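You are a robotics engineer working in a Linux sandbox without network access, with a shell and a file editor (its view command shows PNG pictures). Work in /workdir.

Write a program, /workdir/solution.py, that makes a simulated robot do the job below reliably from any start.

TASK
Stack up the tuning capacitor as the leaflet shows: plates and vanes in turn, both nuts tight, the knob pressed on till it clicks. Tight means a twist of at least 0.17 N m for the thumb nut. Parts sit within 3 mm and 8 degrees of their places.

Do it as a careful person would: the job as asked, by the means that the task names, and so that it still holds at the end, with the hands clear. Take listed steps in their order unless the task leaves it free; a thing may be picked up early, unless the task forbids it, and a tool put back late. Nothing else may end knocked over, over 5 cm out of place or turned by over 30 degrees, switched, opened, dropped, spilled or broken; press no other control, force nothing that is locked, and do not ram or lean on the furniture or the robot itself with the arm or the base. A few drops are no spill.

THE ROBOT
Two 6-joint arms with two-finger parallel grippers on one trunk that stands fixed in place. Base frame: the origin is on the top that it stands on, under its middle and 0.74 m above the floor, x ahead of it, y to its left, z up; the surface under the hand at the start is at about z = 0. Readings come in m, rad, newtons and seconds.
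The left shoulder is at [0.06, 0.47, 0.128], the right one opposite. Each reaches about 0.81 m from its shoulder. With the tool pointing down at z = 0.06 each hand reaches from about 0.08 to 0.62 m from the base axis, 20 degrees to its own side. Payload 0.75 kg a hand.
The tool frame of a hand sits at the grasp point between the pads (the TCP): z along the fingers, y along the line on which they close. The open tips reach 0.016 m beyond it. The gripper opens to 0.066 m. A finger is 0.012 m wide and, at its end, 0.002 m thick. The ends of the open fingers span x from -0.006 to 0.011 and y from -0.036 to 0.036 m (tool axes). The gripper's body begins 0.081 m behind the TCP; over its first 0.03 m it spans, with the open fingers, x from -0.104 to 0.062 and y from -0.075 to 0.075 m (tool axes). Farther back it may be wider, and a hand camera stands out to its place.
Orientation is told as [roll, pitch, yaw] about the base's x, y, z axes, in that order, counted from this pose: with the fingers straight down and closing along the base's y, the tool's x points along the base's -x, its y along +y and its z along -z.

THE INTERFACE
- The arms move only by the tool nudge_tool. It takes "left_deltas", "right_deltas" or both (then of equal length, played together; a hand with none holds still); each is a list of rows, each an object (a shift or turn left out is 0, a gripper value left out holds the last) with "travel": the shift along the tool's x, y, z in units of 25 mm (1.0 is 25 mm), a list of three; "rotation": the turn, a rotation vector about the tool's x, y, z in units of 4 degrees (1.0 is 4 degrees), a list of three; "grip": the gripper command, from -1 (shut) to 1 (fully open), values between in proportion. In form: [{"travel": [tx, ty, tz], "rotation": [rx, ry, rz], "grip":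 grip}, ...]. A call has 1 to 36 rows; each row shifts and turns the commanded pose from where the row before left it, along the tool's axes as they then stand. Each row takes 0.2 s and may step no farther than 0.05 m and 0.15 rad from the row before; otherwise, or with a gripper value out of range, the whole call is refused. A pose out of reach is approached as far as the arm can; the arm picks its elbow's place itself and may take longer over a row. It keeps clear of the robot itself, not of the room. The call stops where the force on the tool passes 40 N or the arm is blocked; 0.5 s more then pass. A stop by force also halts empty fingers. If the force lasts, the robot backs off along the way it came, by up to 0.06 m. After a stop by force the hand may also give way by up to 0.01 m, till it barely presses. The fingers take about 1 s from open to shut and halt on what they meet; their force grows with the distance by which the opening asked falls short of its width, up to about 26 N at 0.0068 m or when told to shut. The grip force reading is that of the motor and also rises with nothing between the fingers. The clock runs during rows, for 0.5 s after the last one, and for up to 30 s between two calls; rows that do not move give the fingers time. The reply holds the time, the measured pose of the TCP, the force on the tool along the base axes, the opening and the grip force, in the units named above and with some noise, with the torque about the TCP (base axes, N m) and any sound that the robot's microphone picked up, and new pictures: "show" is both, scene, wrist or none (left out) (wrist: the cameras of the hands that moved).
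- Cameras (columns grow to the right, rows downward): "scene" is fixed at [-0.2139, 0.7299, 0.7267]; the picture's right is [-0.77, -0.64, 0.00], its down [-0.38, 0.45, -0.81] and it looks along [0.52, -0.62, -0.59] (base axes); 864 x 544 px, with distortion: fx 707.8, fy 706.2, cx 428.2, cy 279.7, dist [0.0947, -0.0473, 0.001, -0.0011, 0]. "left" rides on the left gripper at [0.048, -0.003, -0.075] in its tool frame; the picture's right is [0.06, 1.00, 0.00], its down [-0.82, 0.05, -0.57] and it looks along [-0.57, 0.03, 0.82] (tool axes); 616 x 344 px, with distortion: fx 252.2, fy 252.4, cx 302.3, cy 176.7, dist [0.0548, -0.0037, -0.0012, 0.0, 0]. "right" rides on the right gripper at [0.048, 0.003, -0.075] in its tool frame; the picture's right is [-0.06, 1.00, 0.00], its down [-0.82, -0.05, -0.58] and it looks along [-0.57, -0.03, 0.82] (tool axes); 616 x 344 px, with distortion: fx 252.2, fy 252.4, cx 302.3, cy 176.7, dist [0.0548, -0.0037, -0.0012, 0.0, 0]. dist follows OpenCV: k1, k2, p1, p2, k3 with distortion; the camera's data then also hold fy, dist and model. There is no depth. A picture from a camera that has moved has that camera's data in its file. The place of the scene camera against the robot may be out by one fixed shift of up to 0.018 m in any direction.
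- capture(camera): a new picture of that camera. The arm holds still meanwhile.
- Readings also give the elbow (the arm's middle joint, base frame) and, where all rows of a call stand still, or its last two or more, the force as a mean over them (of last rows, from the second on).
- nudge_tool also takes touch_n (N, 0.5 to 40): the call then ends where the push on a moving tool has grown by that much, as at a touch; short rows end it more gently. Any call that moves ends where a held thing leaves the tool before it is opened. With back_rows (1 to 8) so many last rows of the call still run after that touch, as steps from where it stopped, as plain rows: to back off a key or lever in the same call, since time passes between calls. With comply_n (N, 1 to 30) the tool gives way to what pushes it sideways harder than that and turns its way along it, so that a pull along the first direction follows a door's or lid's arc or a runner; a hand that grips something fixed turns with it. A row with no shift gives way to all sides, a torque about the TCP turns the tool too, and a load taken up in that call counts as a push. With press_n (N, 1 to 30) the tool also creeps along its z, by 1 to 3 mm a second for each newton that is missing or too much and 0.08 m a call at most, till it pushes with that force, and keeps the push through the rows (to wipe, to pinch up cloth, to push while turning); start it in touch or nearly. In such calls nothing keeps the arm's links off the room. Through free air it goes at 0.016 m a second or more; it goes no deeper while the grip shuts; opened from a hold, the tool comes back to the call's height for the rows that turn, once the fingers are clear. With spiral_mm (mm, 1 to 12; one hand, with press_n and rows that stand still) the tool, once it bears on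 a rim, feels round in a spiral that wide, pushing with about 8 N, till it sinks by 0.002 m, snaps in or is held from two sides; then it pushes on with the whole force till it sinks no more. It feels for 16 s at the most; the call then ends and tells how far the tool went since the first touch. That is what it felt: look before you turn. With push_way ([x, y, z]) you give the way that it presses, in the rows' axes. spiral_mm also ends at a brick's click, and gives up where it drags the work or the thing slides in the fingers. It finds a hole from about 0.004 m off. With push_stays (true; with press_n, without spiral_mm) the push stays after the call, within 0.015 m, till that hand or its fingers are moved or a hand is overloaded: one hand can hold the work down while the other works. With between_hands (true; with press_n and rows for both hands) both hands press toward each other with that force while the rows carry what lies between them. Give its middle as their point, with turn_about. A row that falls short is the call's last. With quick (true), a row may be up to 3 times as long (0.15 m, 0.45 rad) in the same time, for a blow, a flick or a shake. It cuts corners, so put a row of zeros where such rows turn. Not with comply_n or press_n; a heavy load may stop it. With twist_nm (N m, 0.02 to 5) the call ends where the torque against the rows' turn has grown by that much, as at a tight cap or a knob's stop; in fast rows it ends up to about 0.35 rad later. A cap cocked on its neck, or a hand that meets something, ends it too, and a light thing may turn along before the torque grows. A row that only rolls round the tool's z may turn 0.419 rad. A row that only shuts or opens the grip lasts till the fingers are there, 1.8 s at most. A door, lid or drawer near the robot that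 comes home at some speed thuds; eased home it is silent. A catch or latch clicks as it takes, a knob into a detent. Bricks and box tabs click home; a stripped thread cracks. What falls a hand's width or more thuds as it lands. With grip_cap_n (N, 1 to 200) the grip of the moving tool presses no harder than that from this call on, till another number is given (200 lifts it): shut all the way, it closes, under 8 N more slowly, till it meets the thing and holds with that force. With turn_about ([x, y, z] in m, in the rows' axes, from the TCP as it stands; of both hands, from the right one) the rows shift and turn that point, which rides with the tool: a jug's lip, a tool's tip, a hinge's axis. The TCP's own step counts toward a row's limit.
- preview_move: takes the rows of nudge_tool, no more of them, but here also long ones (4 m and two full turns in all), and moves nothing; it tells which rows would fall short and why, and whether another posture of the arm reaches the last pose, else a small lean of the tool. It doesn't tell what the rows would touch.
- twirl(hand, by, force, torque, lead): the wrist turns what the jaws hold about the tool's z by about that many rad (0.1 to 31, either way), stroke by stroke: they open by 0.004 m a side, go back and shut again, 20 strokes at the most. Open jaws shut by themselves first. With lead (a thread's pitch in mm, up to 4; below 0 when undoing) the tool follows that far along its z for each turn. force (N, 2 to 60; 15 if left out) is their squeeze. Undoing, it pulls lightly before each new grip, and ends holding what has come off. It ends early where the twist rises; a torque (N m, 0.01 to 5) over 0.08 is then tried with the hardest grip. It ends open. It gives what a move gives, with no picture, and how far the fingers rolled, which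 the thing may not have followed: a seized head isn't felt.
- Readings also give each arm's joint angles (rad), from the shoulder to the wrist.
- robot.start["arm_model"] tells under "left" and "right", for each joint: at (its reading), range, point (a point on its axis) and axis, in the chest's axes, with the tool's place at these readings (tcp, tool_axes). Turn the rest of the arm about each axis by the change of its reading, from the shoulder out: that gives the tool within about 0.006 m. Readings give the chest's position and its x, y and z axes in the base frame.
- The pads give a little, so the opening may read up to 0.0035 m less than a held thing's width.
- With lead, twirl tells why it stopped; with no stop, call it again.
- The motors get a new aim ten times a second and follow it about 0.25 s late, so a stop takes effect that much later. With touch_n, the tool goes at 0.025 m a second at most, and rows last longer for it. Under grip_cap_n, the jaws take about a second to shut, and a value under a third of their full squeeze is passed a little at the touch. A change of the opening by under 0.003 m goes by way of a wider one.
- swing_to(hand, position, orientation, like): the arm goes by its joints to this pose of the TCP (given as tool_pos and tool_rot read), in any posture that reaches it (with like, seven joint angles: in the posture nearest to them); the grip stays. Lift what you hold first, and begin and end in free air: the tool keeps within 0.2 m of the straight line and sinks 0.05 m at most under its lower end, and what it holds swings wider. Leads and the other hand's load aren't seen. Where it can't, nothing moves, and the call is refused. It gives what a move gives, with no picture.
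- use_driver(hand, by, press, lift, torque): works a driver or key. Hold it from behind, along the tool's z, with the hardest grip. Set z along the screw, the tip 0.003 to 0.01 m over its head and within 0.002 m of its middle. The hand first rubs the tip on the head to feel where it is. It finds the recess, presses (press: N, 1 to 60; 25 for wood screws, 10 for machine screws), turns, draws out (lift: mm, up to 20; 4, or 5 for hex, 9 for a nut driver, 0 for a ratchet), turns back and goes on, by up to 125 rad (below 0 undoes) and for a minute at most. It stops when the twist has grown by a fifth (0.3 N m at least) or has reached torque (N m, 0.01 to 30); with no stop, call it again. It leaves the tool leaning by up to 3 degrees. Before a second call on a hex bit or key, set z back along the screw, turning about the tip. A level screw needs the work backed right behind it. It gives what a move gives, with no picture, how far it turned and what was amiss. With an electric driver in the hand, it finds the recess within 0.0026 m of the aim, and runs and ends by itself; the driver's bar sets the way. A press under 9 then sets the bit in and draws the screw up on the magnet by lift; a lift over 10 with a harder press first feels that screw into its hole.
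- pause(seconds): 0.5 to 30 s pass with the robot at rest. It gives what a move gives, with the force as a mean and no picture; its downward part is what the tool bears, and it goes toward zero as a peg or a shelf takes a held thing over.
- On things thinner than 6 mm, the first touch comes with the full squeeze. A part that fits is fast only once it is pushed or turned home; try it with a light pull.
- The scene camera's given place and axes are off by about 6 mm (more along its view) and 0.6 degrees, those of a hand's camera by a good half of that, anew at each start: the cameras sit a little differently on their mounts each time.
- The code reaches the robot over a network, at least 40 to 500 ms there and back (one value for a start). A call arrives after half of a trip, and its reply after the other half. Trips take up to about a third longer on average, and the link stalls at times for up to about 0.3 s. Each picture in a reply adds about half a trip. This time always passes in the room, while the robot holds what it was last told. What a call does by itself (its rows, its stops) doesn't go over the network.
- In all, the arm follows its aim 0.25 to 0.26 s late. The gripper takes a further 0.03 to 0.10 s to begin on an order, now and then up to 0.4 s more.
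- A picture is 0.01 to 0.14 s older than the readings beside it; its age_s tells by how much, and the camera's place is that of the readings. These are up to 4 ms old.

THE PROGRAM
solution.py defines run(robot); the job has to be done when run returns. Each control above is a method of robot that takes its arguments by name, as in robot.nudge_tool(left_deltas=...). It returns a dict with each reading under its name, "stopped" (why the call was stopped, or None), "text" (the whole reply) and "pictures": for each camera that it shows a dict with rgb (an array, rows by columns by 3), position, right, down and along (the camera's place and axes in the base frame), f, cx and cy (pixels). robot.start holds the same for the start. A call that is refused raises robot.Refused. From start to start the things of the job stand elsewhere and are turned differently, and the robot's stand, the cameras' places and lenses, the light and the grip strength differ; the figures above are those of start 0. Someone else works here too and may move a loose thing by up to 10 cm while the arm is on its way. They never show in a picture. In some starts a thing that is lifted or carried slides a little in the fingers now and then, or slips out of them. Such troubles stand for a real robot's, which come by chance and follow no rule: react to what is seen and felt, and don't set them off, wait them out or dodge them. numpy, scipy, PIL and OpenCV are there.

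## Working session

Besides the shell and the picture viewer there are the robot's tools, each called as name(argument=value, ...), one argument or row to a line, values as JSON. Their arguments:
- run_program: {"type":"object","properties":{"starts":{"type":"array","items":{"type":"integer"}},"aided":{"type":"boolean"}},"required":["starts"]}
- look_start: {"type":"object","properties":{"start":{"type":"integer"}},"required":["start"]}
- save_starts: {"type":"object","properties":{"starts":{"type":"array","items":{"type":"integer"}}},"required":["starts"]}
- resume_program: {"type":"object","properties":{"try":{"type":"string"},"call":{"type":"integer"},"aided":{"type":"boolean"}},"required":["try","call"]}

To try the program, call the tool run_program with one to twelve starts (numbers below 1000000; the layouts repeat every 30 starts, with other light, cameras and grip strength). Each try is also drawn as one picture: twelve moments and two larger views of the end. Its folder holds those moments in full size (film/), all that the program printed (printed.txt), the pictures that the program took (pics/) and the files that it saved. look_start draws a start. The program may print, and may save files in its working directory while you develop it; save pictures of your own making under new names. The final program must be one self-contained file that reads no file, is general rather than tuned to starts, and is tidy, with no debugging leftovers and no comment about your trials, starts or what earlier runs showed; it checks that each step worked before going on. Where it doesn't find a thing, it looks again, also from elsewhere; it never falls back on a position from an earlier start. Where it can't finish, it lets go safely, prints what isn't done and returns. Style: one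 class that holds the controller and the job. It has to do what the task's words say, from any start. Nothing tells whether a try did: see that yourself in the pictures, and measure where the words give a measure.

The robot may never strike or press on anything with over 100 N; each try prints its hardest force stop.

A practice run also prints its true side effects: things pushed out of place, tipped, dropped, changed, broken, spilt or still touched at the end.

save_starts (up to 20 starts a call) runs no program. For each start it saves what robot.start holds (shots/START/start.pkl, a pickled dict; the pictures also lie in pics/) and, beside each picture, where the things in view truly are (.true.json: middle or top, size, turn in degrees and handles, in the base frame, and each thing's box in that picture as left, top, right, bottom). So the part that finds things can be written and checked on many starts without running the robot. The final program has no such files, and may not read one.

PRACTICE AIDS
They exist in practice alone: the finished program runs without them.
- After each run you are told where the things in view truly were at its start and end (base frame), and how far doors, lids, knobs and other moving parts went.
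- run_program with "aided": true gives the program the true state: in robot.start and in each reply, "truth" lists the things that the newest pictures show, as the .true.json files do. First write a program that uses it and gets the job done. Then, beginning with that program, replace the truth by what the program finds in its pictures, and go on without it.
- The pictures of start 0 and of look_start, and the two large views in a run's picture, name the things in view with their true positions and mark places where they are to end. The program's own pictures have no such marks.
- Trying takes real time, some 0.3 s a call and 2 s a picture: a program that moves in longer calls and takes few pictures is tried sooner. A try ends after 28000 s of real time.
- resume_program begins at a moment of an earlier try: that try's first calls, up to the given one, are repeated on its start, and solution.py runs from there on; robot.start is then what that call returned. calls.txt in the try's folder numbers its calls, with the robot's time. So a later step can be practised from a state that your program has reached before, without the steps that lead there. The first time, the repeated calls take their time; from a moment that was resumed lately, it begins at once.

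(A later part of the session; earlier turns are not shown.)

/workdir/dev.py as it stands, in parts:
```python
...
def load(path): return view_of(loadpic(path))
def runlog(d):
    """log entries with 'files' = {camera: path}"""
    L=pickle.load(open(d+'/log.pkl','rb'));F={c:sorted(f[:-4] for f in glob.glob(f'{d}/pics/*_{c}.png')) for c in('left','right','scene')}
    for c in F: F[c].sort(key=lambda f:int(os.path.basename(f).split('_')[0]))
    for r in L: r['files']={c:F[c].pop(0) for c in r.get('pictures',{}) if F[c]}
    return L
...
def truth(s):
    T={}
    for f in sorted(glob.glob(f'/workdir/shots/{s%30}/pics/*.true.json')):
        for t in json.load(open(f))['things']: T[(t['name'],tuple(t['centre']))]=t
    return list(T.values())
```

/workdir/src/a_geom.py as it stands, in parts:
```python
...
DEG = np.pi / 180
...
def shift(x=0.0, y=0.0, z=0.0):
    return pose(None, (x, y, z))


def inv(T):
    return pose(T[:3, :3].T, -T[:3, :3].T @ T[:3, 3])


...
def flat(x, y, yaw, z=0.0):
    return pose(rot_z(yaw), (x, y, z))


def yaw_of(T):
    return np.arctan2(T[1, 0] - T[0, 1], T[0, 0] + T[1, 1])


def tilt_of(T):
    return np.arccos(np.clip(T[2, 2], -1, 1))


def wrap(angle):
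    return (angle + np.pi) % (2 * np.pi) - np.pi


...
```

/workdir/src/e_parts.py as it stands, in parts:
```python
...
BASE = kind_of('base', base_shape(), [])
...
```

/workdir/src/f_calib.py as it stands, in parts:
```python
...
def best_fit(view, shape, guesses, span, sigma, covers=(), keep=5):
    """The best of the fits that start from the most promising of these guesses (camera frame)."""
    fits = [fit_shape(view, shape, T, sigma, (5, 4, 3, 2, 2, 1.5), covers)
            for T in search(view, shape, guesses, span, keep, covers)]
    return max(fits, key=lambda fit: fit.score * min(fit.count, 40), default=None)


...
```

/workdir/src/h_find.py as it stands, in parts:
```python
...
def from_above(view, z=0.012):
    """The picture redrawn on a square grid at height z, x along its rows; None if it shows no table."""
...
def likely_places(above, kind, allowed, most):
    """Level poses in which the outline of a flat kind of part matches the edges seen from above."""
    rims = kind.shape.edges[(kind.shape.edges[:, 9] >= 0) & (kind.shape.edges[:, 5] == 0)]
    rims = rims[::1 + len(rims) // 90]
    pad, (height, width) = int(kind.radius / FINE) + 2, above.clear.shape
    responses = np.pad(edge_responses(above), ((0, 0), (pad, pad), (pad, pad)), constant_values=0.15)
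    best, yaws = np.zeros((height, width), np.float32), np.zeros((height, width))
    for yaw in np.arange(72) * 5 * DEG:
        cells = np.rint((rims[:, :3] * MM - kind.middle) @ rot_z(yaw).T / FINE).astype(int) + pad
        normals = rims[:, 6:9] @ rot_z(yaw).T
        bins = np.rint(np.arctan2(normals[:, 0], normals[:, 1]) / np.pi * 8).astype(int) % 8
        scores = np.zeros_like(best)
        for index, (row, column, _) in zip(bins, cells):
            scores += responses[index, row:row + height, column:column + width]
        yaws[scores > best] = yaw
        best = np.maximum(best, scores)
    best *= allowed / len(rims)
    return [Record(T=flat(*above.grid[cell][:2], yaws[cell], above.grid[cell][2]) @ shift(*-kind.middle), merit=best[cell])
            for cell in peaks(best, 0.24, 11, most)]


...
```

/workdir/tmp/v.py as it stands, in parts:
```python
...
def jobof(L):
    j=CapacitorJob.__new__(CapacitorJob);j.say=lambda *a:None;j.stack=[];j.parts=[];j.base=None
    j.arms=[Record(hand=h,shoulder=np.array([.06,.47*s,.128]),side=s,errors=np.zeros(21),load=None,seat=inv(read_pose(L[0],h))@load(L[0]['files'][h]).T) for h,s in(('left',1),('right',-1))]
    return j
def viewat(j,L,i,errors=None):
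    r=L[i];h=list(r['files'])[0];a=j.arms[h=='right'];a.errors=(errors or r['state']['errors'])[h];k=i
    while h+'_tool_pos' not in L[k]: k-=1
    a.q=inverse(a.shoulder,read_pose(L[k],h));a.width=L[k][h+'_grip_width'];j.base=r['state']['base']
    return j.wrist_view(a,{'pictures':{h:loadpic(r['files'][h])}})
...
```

View /workdir/tmp/m1.png

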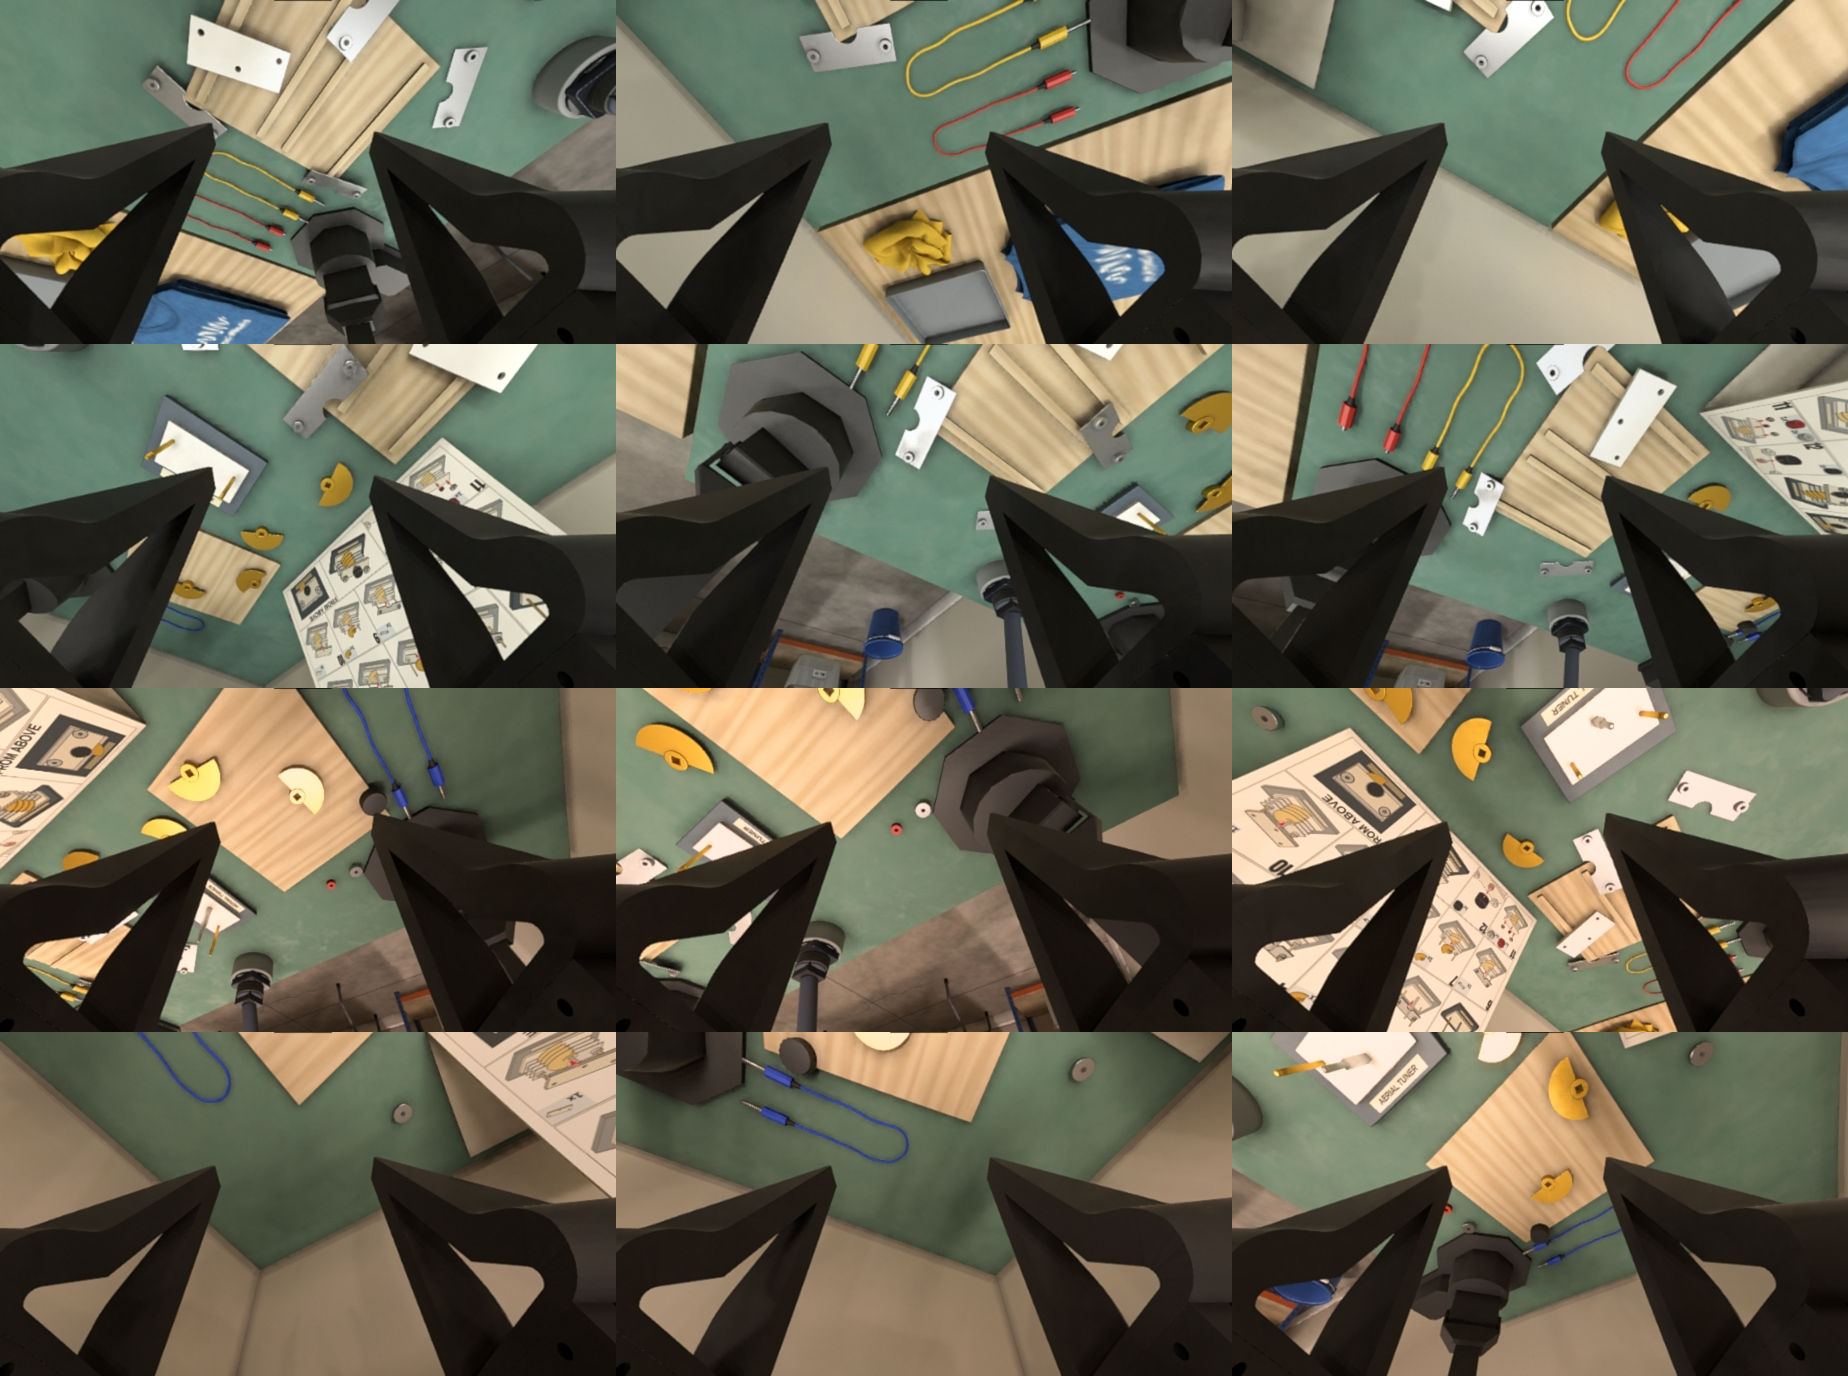

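```bash
cd /workdir && python3 - <<'E'
import re
p='src/h_find.py';s=open(p).read()
s=s.replace("""    return [Record(T=flat(*above.grid[cell][:2], yaws[cell], above.grid[cell][2]) @ shift(*-kind.middle), merit=best[cell])
""","""    return [Record(T=flat(*above.grid[cell][:2], yaws[cell]) @ shift(*-kind.middle[:2]), merit=best[cell])
""")
s=s.replace("(kind.shape.edges[:, 5] == 0)]","(kind.shape.edges[:, 5] == 0) & (kind.shape.edges[:, 2] < 25)]")
open(p,'w').write(s)
E
cat > tmp/t3.py <<'E'
exec(open('tmp/v.py').read())
Z={h:np.zeros(21) for h in('left','right')}
for d in sys.argv[1:]:
    L=runlog('runs/'+d);s=int(d.split('start')[1]);j=jobof(L);I=[i for i,r in enumerate(L) if r['tag']=='survey' and r['files']]
    b=[t for t in truth(s) if t['name']=='capacitor base'][0];print(d,b['centre'],b['yaw']);t0=time.time();C=[]
    for i in I:
        v=viewat(j,L,i,Z);j.base=None
        for z in (-.005,.03):
            A=from_above(v,z);x,y=A.grid[...,0],A.grid[...,1];ok=(A.clear>0)&(x>.06)&(x<.6)&(abs(y)<.4)
            if ok.sum()>100: C+=[(c.merit,i,z,v,c.T) for c in likely_places(A,BASE,ok,2)]
    C.sort(key=lambda c:-c[0]);print(time.time()-t0)
    for m,i,z,v,T in C[:8]:
        t0=time.time()
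        G=[inv(v.T)@shift(z=z-.02+dz)@T@flat(0,0,a+f) for a in(-.05,0,.05) for f in(0,np.pi) for dz in(-.012,0,.012)]
        fit=best_fit(v,BASE.shape,G,12,[.015]*3+[.08]*3,keep=6);W=v.T@fit.T
        print(f'  {i} z{z} merit {m:.2f} score {fit.score:.2f} n {fit.count}',(W[:3,3]-np.r_[b['centre'][:2],0])*1e3,round(wrap(yaw_of(W)-b['yaw']*DEG)/DEG),round(tilt_of(W)/DEG),round(time.time()-t0,2))
E
python3 tmp/t3.py 012_start9 012_start20 012_start22 012_start27
```

```text
012_start9 [0.182, -0.044, 0.051] 89.0
10.484081745147705
  13 z0.03 merit 0.52 score 0.90 n 434 [ 5.2923 14.9051  5.3465] -2 2 0.46
  9 z0.03 merit 0.50 score 0.40 n 497 [127.3738 317.2942  24.9341] 180 3 0.44
  4 z0.03 merit 0.49 score 0.37 n 579 [117.3163 267.9632 -13.7115] 0 4 0.45
  9 z0.03 merit 0.49 score 0.39 n 624 [129.2961 375.7096  29.3931] -180 1 0.33
  4 z-0.005 merit 0.48 score 0.41 n 581 [116.9926 284.0755 -14.574 ] 0 5 0.32
  4 z0.03 merit 0.47 score 0.39 n 602 [117.5854 284.0318 -13.0692] 0 4 0.33
  4 z-0.005 merit 0.47 score 0.36 n 629 [120.2885 310.4827  -6.3573] -180 2 0.32
  7 z-0.005 merit 0.46 score 0.85 n 532 [ 4.6559 12.4441 -6.3975] -1 2 0.43
012_start20 [0.213, 0.059, 0.051] 30.0
9.891041278839111
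  4 z-0.005 merit 0.49 score 0.43 n 525 [189.4677 214.6138 -14.4905] -122 2 0.41
  9 z-0.005 merit 0.49 score 0.37 n 470 [164.2483 199.0212 -22.3735] 55 5 0.4
  4 z0.03 merit 0.48 score 0.40 n 510 [193.5024 212.6176   6.592 ] -123 2 0.35
  7 z0.03 merit 0.47 score 0.93 n 455 [-6.5993 -9.023   4.2508] -3 2 0.37
  4 z-0.005 merit 0.47 score 0.43 n 551 [174.5617 213.573   -8.9836] 57 4 0.27
  9 z0.03 merit 0.46 score 0.36 n 481 [172.1598 210.2211  -0.5525] 55 3 0.3
  9 z-0.005 merit 0.45 score 0.33 n 522 [169.6298 200.2196 -17.1957] 58 4 0.29
  7 z-0.005 merit 0.45 score 0.67 n 464 [ -5.9622 -10.4798  -1.605 ] -3 1 0.33
012_start22 [0.29, -0.031, 0.051] -93.0
9.892261505126953
  13 z0.03 merit 0.55 score 0.90 n 545 [-10.1321   6.6376  -2.4145] -1 3 0.39
  13 z-0.005 merit 0.54 score 0.90 n 545 [-10.1326   6.6375  -2.4281] -1 3 0.27
  13 z-0.005 merit 0.51 score 0.36 n 545 [ 245.8857 -167.4585  -22.7109] -178 1 0.3
  9 z-0.005 merit 0.50 score 0.34 n 604 [-79.1091 225.6197 -16.3102] 4 3 0.41
  9 z0.03 merit 0.50 score 0.38 n 622 [-80.8631 294.6164 -13.6918] 6 1 0.32
  9 z0.03 merit 0.49 score 0.35 n 608 [-77.4342 235.4949 -13.0975] 7 1 0.32
  13 z0.03 merit 0.49 score 0.35 n 630 [ 76.3641 211.1655  15.5157] -177 4 0.34
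  7 z-0.005 merit 0.49 score 0.85 n 497 [ 3.1249 -0.6843 -4.8514] 0 0 0.43
012_start27 [0.222, -0.074, 0.051] 1.0
9.70380163192749
  9 z-0.005 merit 0.48 score 0.33 n 624 [ 15.7201 364.1472 -25.0226] -93 3 0.37
  9 z0.03 merit 0.47 score 0.37 n 624 [ 28.5939 366.1677  -8.5241] -93 6 0.3
  13 z-0.005 merit 0.47 score 0.90 n 443 [ 8.5043 17.9107 -9.5171] 2 2 0.34
  4 z0.03 merit 0.47 score 0.35 n 600 [ 79.6963 336.995   16.4096] 86 6 0.41
  13 z-0.005 merit 0.47 score 0.37 n 570 [344.2432 -98.8996 -31.055 ] 92 2 0.35
  4 z-0.005 merit 0.47 score 0.31 n 625 [ 32.45   369.5675 -37.3521] -92 4 0.33
  4 z0.03 merit 0.47 score 0.35 n 625 [ 81.9088 332.9697  24.6098] 87 10 0.3
  7 z-0.005 merit 0.46 score 0.80 n 394 [  9.792   -2.4428 -16.1537] -2 3 0.35
```

```bash
cd /workdir && ls runs && cat exp/e8.py && grep -l preview runs/*/calls.txt; for f in runs/013*/trace.txt runs/014*/trace.txt runs/015*/trace.txt; do echo $f; head -c 1500 $f; done
```

```text
003_start3
004_start1
005_start3
006_start12
006_start20
006_start22
007_start9
008_start29
009_start29
010_start29
011_start20
012_start20
012_start22
012_start27
012_start9
013_start9
014_start9
015_start9
016_start9
017_start9
018_start9
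019_start9
020_start9
021_start9
def tighten(j,arm):
    N=['thumb nut'];z=lambda:true_tool(arm,arm.q)[2,3]*1e3
    j.say('start',near_truth(j,N),z(),arm.q)
    n=int((2.85-arm.q[5])/.9)
    for k in range(n):
        j.send(arm,[arm.aim+(0,0,0,0,0,.9)],show='wrist');j.say('rolled',arm.q[5],z(),near_truth(j,N),j.reply[arm.hand+'_force'],j.reply[arm.hand+'_wrist_torque'])
    a=arm.aim
    j.send(arm,[a-(0,.05,0,0,0,0)],stride=.003,still=2,show='wrist');j.say('pulled',z(),near_truth(j,N),j.reply[arm.hand+'_force'])
    j.send(arm,[a],stride=.003,still=2,show='wrist');j.say('back',z(),near_truth(j,N),j.reply[arm.hand+'_force'])
    for by in (6.3,6.3,12.6,31,31):
        j.note(j.robot.twirl(hand=arm.hand,by=by,lead=1.0,torque=.25));arm.aim,arm.aim_known=arm.q,False;st=j.reply['stopped']
        j.say('twirled',by,z(),arm.q,arm.width,j.reply[arm.hand+'_force'])
        j.robot.capture(camera=arm.hand);j.say(near_truth(j,N,1))
        if st: break
CapacitorJob.tighten=tighten
def run(robot):
    import traceback
    if robot.start['t']<5:
        spy=Spy(robot);j=CapacitorJob(spy);a=j.arms[1];rng=np.random.default_rng(0);out=[]
        j.swing(a,np.array([.8,-.2,1.9,0,1.44,0]))
        while len(out)<260:
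            w=rng.uniform(-.3,1.7);lean=rng.uniform(-.3,.8);r=rng.uniform(.07,.15);z=rng.uniform(.015,.11)
            R=rot_z(w)@turn((rng.uniform(-.3,.3),lean,0))@rot_z(rng.uniform(-2.7,2.7))@DOWN
            Q=[inverse(a.shoulder,pose(R,a.shoulder*(1,1,0)+rot_z(w)@(x,0,z))) for x in np.arange(.27,.06,-.007)]
            Q=list(itertools.takewhile(lambda q:q is not None and np.all(q>LOWEST-.1) and np.all(q<HIGHEST+.1),Q))[:30]
            if len(Q)<5: continue
            path=[a.aim]+list(np.linspace(a.aim,Q[0],7)[1:-1])+Q
            try: t=robot.preview_move(right_deltas=rows_between([forward(a.shoulder,q) for q in path]))['text']
            except robot.Refused as e: t='REFUSED '+str(e)
            out.append((path,t))
        pickle.dump(out,open('prev.pkl','wb'));return
    spy,j=resumed(robot,'012_start9',246);steps=assembly_steps();j.stack=steps[:10];R=j.arms[1]
    try:
        R.load.T=pose(DOWN,R.load.T[:3,3]);j.look(R);j.check_load(R,.004);j.say(R.load.T[:3,3]*1e3);j.mount(R,steps[10])
    except Exception: j.say(traceback.format_exc())
    finally: spy.save()
runs/011_start20/calls.txt
runs/015_start9/calls.txt
runs/013_start9/trace.txt
runs/014_start9/trace.txt
1 711s load (0.81 51 [-3.8 -0.1 2.2 -1.8 31.3 -1.9])
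1 711s [3.8 -0.1 18.1]
4 719s load (0.87 52 [0.3 0.0 -0.1 -0.6 -7.5 -0.1])
4 719s below (0.99 37 [-0.1 0.8 0.2 4.4 -2.0 0.6])
9 732s settle 5 [0.0185 0.5280 0.9846]
9 732s over [-0.6 -0.9 7.0]
10 734s load (0.84 51 [-0.2 0.0 0.2 0.4 7.9 0.1])
10 734s plunged [1.5 -0.0 -5.2] 0.0079 (0.60 0.0000 0.40)
10 734s start ((thumb n [167.0 -92.0 93.0] -4.00 2)) 104.96 [1.3 0.2 1.7 0.0 1.2 -2.3]
11 737s rolled -1.43 103.04 ((thumb n [168.0 -92.0 91.0] -54.00 0)) (1.20 4.60 -2.60) (0.0800 0.0100 0.11)
12 739s rolled -0.52 102.96 ((thumb n [168.0 -92.0 91.0] -101.00 0)) (3.50 7.50 -4.00) (0.33 -0.25 0.0900)
13 742s rolled 0.38 102.78 ((thumb n [168.0 -92.0 91.0] -147.00 0)) (5.70 8.40 2.10) (0.0400 0.0000 0.0800)
14 744s rolled 1.29 102.53 ((thumb n [168.0 -92.0 90.0] 162.00 0)) (4.10 4.60 0.50) (0.19 -0.0200 0.0700)
15 747s rolled 2.18 102.56 ((thumb n [168.0 -92.0 90.0] 111.00 0)) (4.10 3.30 5.60) (0.0400 -0.0300 0.0800)
16 750s pulled 106.47 ((thumb n [168.0 -92.0 90.0] 111.00 0)) (6.10 11.30 -10.20)
17 752s back 106.55 ((thumb n [168.0 -92.0 90.0] 111.00 0)) (2.30 0.10 4.20)
18 802s TEXT t: 801.6 | stops so far: 1, the hardest at 42 N | fingers rolled: 6.301 | strokes: 4
18 802s twirled 6.30 105.59 [1.3 0.2 1.7 0.0 1.2 2.2] 0.0658 (0.0000 -1.50 -0.90)
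19 0s ((thumb n [448.0 71.0 7.0] 86.00 0) (thumb n [168.0 -92.0 89.0] 113.00 0))
20 831s TEXT t: 830.9 | stops so far: 1, the hardest at 42 N | fingers rolled: 6.301 | strokes: 3
20 83runs/015_start9/trace.txt
```

```bash
cd /workdir && grep -h TEXT runs/018*/trace.txt runs/012_start9/trace.txt | cut -c1-700 | head; tail -20 runs/018*/trace.txt | cut -c1-260
```

```text
104 1061s TEXT t: 1061.1 | stops so far: 1, the hardest at 42 N | fingers rolled: 3.002 | strokes: 3
106 1083s TEXT t: 1083.2 | stops so far: 1, the hardest at 42 N | fingers rolled: 3.002 | strokes: 3
257 764s TEXT t: 763.7 | stops so far: 1, the hardest at 44 N | fingers rolled: 2.443 | strokes: 2 | stopped: the grip shut on nothing
102 1041s settle 3 [-0.1 1.1 1.0]
104 1061s TEXT t: 1061.1 | stops so far: 1, the hardest at 42 N | fingers rolled: 3.002 | strokes: 3
105 1062s twirl q5 1.079 [0.8 -0.3 20.0] 0.0376 (-147.00) (-0.40 -4.60 -0.30) 0.0400
106 1083s TEXT t: 1083.2 | stops so far: 1, the hardest at 42 N | fingers rolled: 3.002 | strokes: 3
107 1084s twirl q5 1.961 [1.2 -0.6 18.0] 0.0380 (-171.00) (1.30 3.20 -0.20) 0.0400
111 1094s settle 1 [-0.0448 0.1331 -0.7012]
112 1095s grip q5 0.181 [1.8 -0.7 21.5] 0.0238 (-171.00) (1.60 1.70 5.00) 0.0200
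113 1098s STOPPED stopped in row 4 (right hand): the torque grew by the amount asked; the commanded pose is now the measured one
113 1098s undo 0.05 q5 0.068 [1.0 -0.7 21.4] 0.0238 (-171.00) (-0.20 -0.50 -3.40) 0.17
121 1115s settle 6 [-0.9 -1.0 -1.3]
122 1116s grip q5 0.177 [0.3 -0.6 20.9] 0.0238 (-171.00) (-0.20 -1.20 3.30) 0.0200
123 1120s STOPPED stopped in row 9 (right hand): the torque grew by the amount asked; the commanded pose is now the measured one
123 1120s undo 0.1 q5 -0.111 [1.2 -0.7 20.1] 0.0237 (-171.00) (-0.60 -1.50 -2.30) 0.15
132 1140s settle 7 [0.4 -0.6 -1.7]
133 1142s grip q5 0.175 [1.2 -0.7 20.5] 0.0237 (-171.00) (1.50 -1.00 3.10) 0.0400
134 1146s undo 0.15 q5 -0.206 [0.6 -0.9 19.5] 0.0242 (-171.00) (-0.50 1.10 2.40) -0.17
140 1160s settle 4 [0.4447 0.2356 -0.4822]
141 1161s grip q5 0.183 [2.2 -0.6 21.8] 0.0240 (-171.00) (1.40 -0.40 3.60) 0.0200
142 1166s undo 0.2 q5 -0.200 [2.4 -0.6 20.5] 0.0237 (-170.00) (-0.60 0.90 3.60) -0.15
142 1166s real time 844.68 cpu 2.95 pictures 19
```

```bash
cd /workdir && python3 - <<'E'
import pickle,glob,re
from collections import Counter
f=glob.glob('runs/*/prev.pkl');print(f)
o=pickle.load(open(f[0],'rb'))
C=Counter(re.sub(r'[\d.]+','N',t)[:400] for p,t in o)
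for t,n in C.most_common(6): print(n,t,'\n')
E
head -70 runs/018*/trace.txt | cut -c1-170
```

```text
['runs/015_start9/prev.pkl']
40 right hand would fall short: row N, N, N, N, N, N, N, N, N, N, N, N (row N: the arm would meet the robot's body; short by N m and N rad; no clear posture reaches the last pose from here) 

35 right hand would fall short: row N, N, N, N, N, N, N, N, N, N, N (row N: the arm would meet the robot's body; short by N m and N rad; no clear posture reaches the last pose from here) 

26 right hand would fall short: row N, N, N, N, N, N, N, N, N, N (row N: the arm would meet the robot's body; short by N m and N rad; no clear posture reaches the last pose from here) 

25 right hand would fall short: row N, N, N, N, N (row N: the arm would meet the robot's body; short by N m and N rad; no clear posture reaches the last pose from here) 

21 right hand would fall short: row N, N, N, N, N, N, N, N, N, N, N, N, N (row N: the arm would meet the robot's body; short by N m and N rad; no clear posture reaches the last pose from here) 

19 right hand would fall short: row N, N, N, N, N, N, N, N, N (row N: the arm would meet the robot's body; short by N m and N rad; no clear posture reaches the last pose from here) 

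5 806s settle 1 [0.3338 -0.5644 -0.4866]
6 807s grip q5 0.183 [1.5 -0.3 21.8] 0.0240 (-66.00) (1.40 0.40 4.10) 0.0200
7 817s STOPPED stopped in row 25 (right hand): the torque grew by the amount asked; the commanded pose is now the measured one
7 817s tw 0.04 step 0.04 q5 1.150 [1.1 0.4 21.6] 0.0240 (-119.00) (-1.00 -0.50 -2.10) -0.12
11 826s settle 2 [-0.1 0.2 1.8]
12 828s grip q5 0.185 [2.1 -0.5 23.8] 0.0241 (-119.00) (0.60 -0.30 4.70) 0.0200
13 832s STOPPED stopped in row 7 (right hand): the torque grew by the amount asked; the commanded pose is now the measured one
13 832s tw 0.07 step 0.04 q5 0.416 [2.0 -0.4 23.8] 0.0243 (-132.00) (-0.20 -1.30 -2.40) -0.10
18 842s settle 3 [0.2431 -0.4716 0.9897]
19 844s grip q5 0.177 [1.4 -0.6 23.1] 0.0238 (-132.00) (0.20 -0.20 5.10) 0.0000
20 848s STOPPED stopped in row 10 (right hand): the torque grew by the amount asked; the commanded pose is now the measured one
20 848s tw 0.1 step 0.04 q5 0.543 [0.5 -0.2 22.4] 0.0240 (-138.00) (-0.10 -1.30 -2.80) -0.0700
24 856s settle 2 [-0.2721 -0.3588 0.6742]
25 858s grip q5 0.177 [1.6 -0.6 22.7] 0.0238 (-138.00) (0.90 -1.60 5.20) 0.11
26 865s tw 0.13 step 0.04 q5 0.769 [1.1 -0.2 22.4] 0.0241 (-140.00) (0.50 -0.80 -0.20) 0.17
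31 876s settle 3 [0.6105 -0.3566 0.1954]
32 877s grip q5 0.177 [0.7 -0.7 21.4] 0.0239 (-140.00) (-0.50 -1.00 1.80) 0.0000
33 884s tw 0.16 step 0.04 q5 0.766 [1.8 -0.1 20.8] 0.0240 (-142.00) (1.80 -0.30 2.40) 0.15
38 896s settle 3 [-0.3495 0.3460 -0.5447]
39 897s grip q5 0.186 [1.7 -0.6 21.6] 0.0240 (-142.00) (0.60 -1.50 2.80) 0.0600
40 903s tw 0.19 step 0.04 q5 0.768 [2.0 -0.2 19.7] 0.0240 (-143.00) (1.30 -0.40 5.10) 0.16
45 914s settle 3 [0.2038 -0.7491 0.2239]
46 916s grip q5 0.176 [1.4 -0.5 22.3] 0.0237 (-143.00) (1.50 1.50 4.80) 0.0100
47 922s tw 0.22 step 0.04 q5 0.774 [1.6 -0.2 21.6] 0.0241 (-144.00) (2.40 0.80 5.60) 0.10
51 931s settle 2 [-0.1 0.8 1.6]
52 933s grip q5 0.183 [2.4 -0.7 23.5] 0.0235 (-144.00) (1.10 1.60 5.20) 0.0000
53 934s tw 0.16 step 0.4 q5 0.966 [1.6 -0.0 22.8] 0.0238 (-144.00) (0.80 -0.80 1.60) 0.13
59 948s settle 4 [-0.2861 -0.8477 0.4464]
60 949s grip q5 0.175 [0.5 -0.7 22.0] 0.0237 (-144.00) (0.20 1.40 5.90) 0.0100
61 951s tw 0.19 step 0.4 q5 0.967 [-1.3 0.0 21.2] 0.0238 (-145.00) (-0.30 -1.10 0.90) 0.12
67 965s settle 4 [-0.0674 -0.3556 -0.2614]
68 966s grip q5 0.184 [1.3 -0.6 22.0] 0.0237 (-145.00) (0.20 -0.90 2.60) 0.0600
69 967s tw 0.22 step 0.4 q5 0.967 [2.6 0.1 21.4] 0.0243 (-145.00) (1.60 -1.80 3.50) 0.14
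77 986s settle 6 [0.8505 0.6270 0.1805]
78 988s grip q5 0.176 [2.9 -0.7 22.4] 0.0240 (-145.00) (0.30 0.70 2.70) -0.0100
79 989s tw 0.25 step 0.4 q5 0.964 [2.7 -0.0 21.9] 0.0241 (-145.00) (1.60 -0.50 3.00) 0.16
88 1010s settle 7 [-0.5 -1.3 -2.3]
89 1012s grip q5 0.179 [0.2 -0.6 19.8] 0.0239 (-145.00) (0.50 -1.20 3.30) 0.0000
90 1014s tw 0.22 step 0.2 q5 0.972 [-1.1 -0.1 18.7] 0.0239 (-145.00) (0.10 -0.70 2.30) 0.18
95 1026s settle 3 [0.7336 0.6382 0.4991]
96 1027s grip q5 0.175 [2.6 -0.6 23.0] 0.0240 (-145.00) (0.60 0.50 3.10) -0.0100
97 1030s tw 0.25 step 0.2 q5 0.969 [2.8 0.0 21.6] 0.0239 (-146.00) (1.70 -0.10 3.60) 0.18
102 1041s settle 3 [-0.1 1.1 1.0]
104 1061s TEXT t: 1061.1 | stops so far: 1, the hardest at 42 N | fingers rolled: 3.002 | strokes: 3
105 1062s twirl q5 1.079 [0.8 -0.3 20.0] 0.0376 (-147.00) (-0.40 -4.60 -0.30) 0.0400
106 1083s TEXT t: 1083.2 | stops so far: 1, the hardest at 42 N | fingers rolled: 3.002 | strokes: 3
107 1084s twirl q5 1.961 [1.2 -0.6 18.0] 0.0380 (-171.00) (1.30 3.20 -0.20) 0.0400
111 1094s settle 1 [-0.0448 0.1331 -0.7012]
112 1095s grip q5 0.181 [1.8 -0.7 21.5] 0.0238 (-171.00) (1.60 1.70 5.00) 0.0200
113 1098s STOPPED stopped in row 4 (right hand): the torque grew by the amount asked; the commanded pose is now the measured one
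113 1098s undo 0.05 q5 0.068 [1.0 -0.7 21.4] 0.0238 (-171.00) (-0.20 -0.50 -3.40) 0.17
121 1115s settle 6 [-0.9 -1.0 -1.3]
122 1116s grip q5 0.177 [0.3 -0.6 20.9] 0.0238 (-171.00) (-0.20 -1.20 3.30) 0.0200
123 1120s STOPPED stopped in row 9 (right hand): the torque grew by the amount asked; the commanded pose is now the measured one
123 1120s undo 0.1 q5 -0.111 [1.2 -0.7 20.1] 0.0237 (-171.00) (-0.60 -1.50 -2.30) 0.15
132 1140s settle 7 [0.4 -0.6 -1.7]
133 1142s grip q5 0.175 [1.2 -0.7 20.5] 0.0237 (-171.00) (1.50 -1.00 3.10) 0.0400
134 1146s undo 0.15 q5 -0.206 [0.6 -0.9 19.5] 0.0242 (-171.00) (-0.50 1.10 2.40) -0.17
140 1160s settle 4 [0.4447 0.2356 -0.4822]
141 1161s grip q5 0.183 [2.2 -0.6 21.8] 0.0240 (-171.00) (1.40 -0.40 3.60) 0.0200
142 1166s undo 0.2 q5 -0.200 [2.4 -0.6 20.5] 0.0237 (-170.00) (-0.60 0.90 3.60) -0.15
142 1166s real time 844.68 cpu 2.95 pictures 19
```

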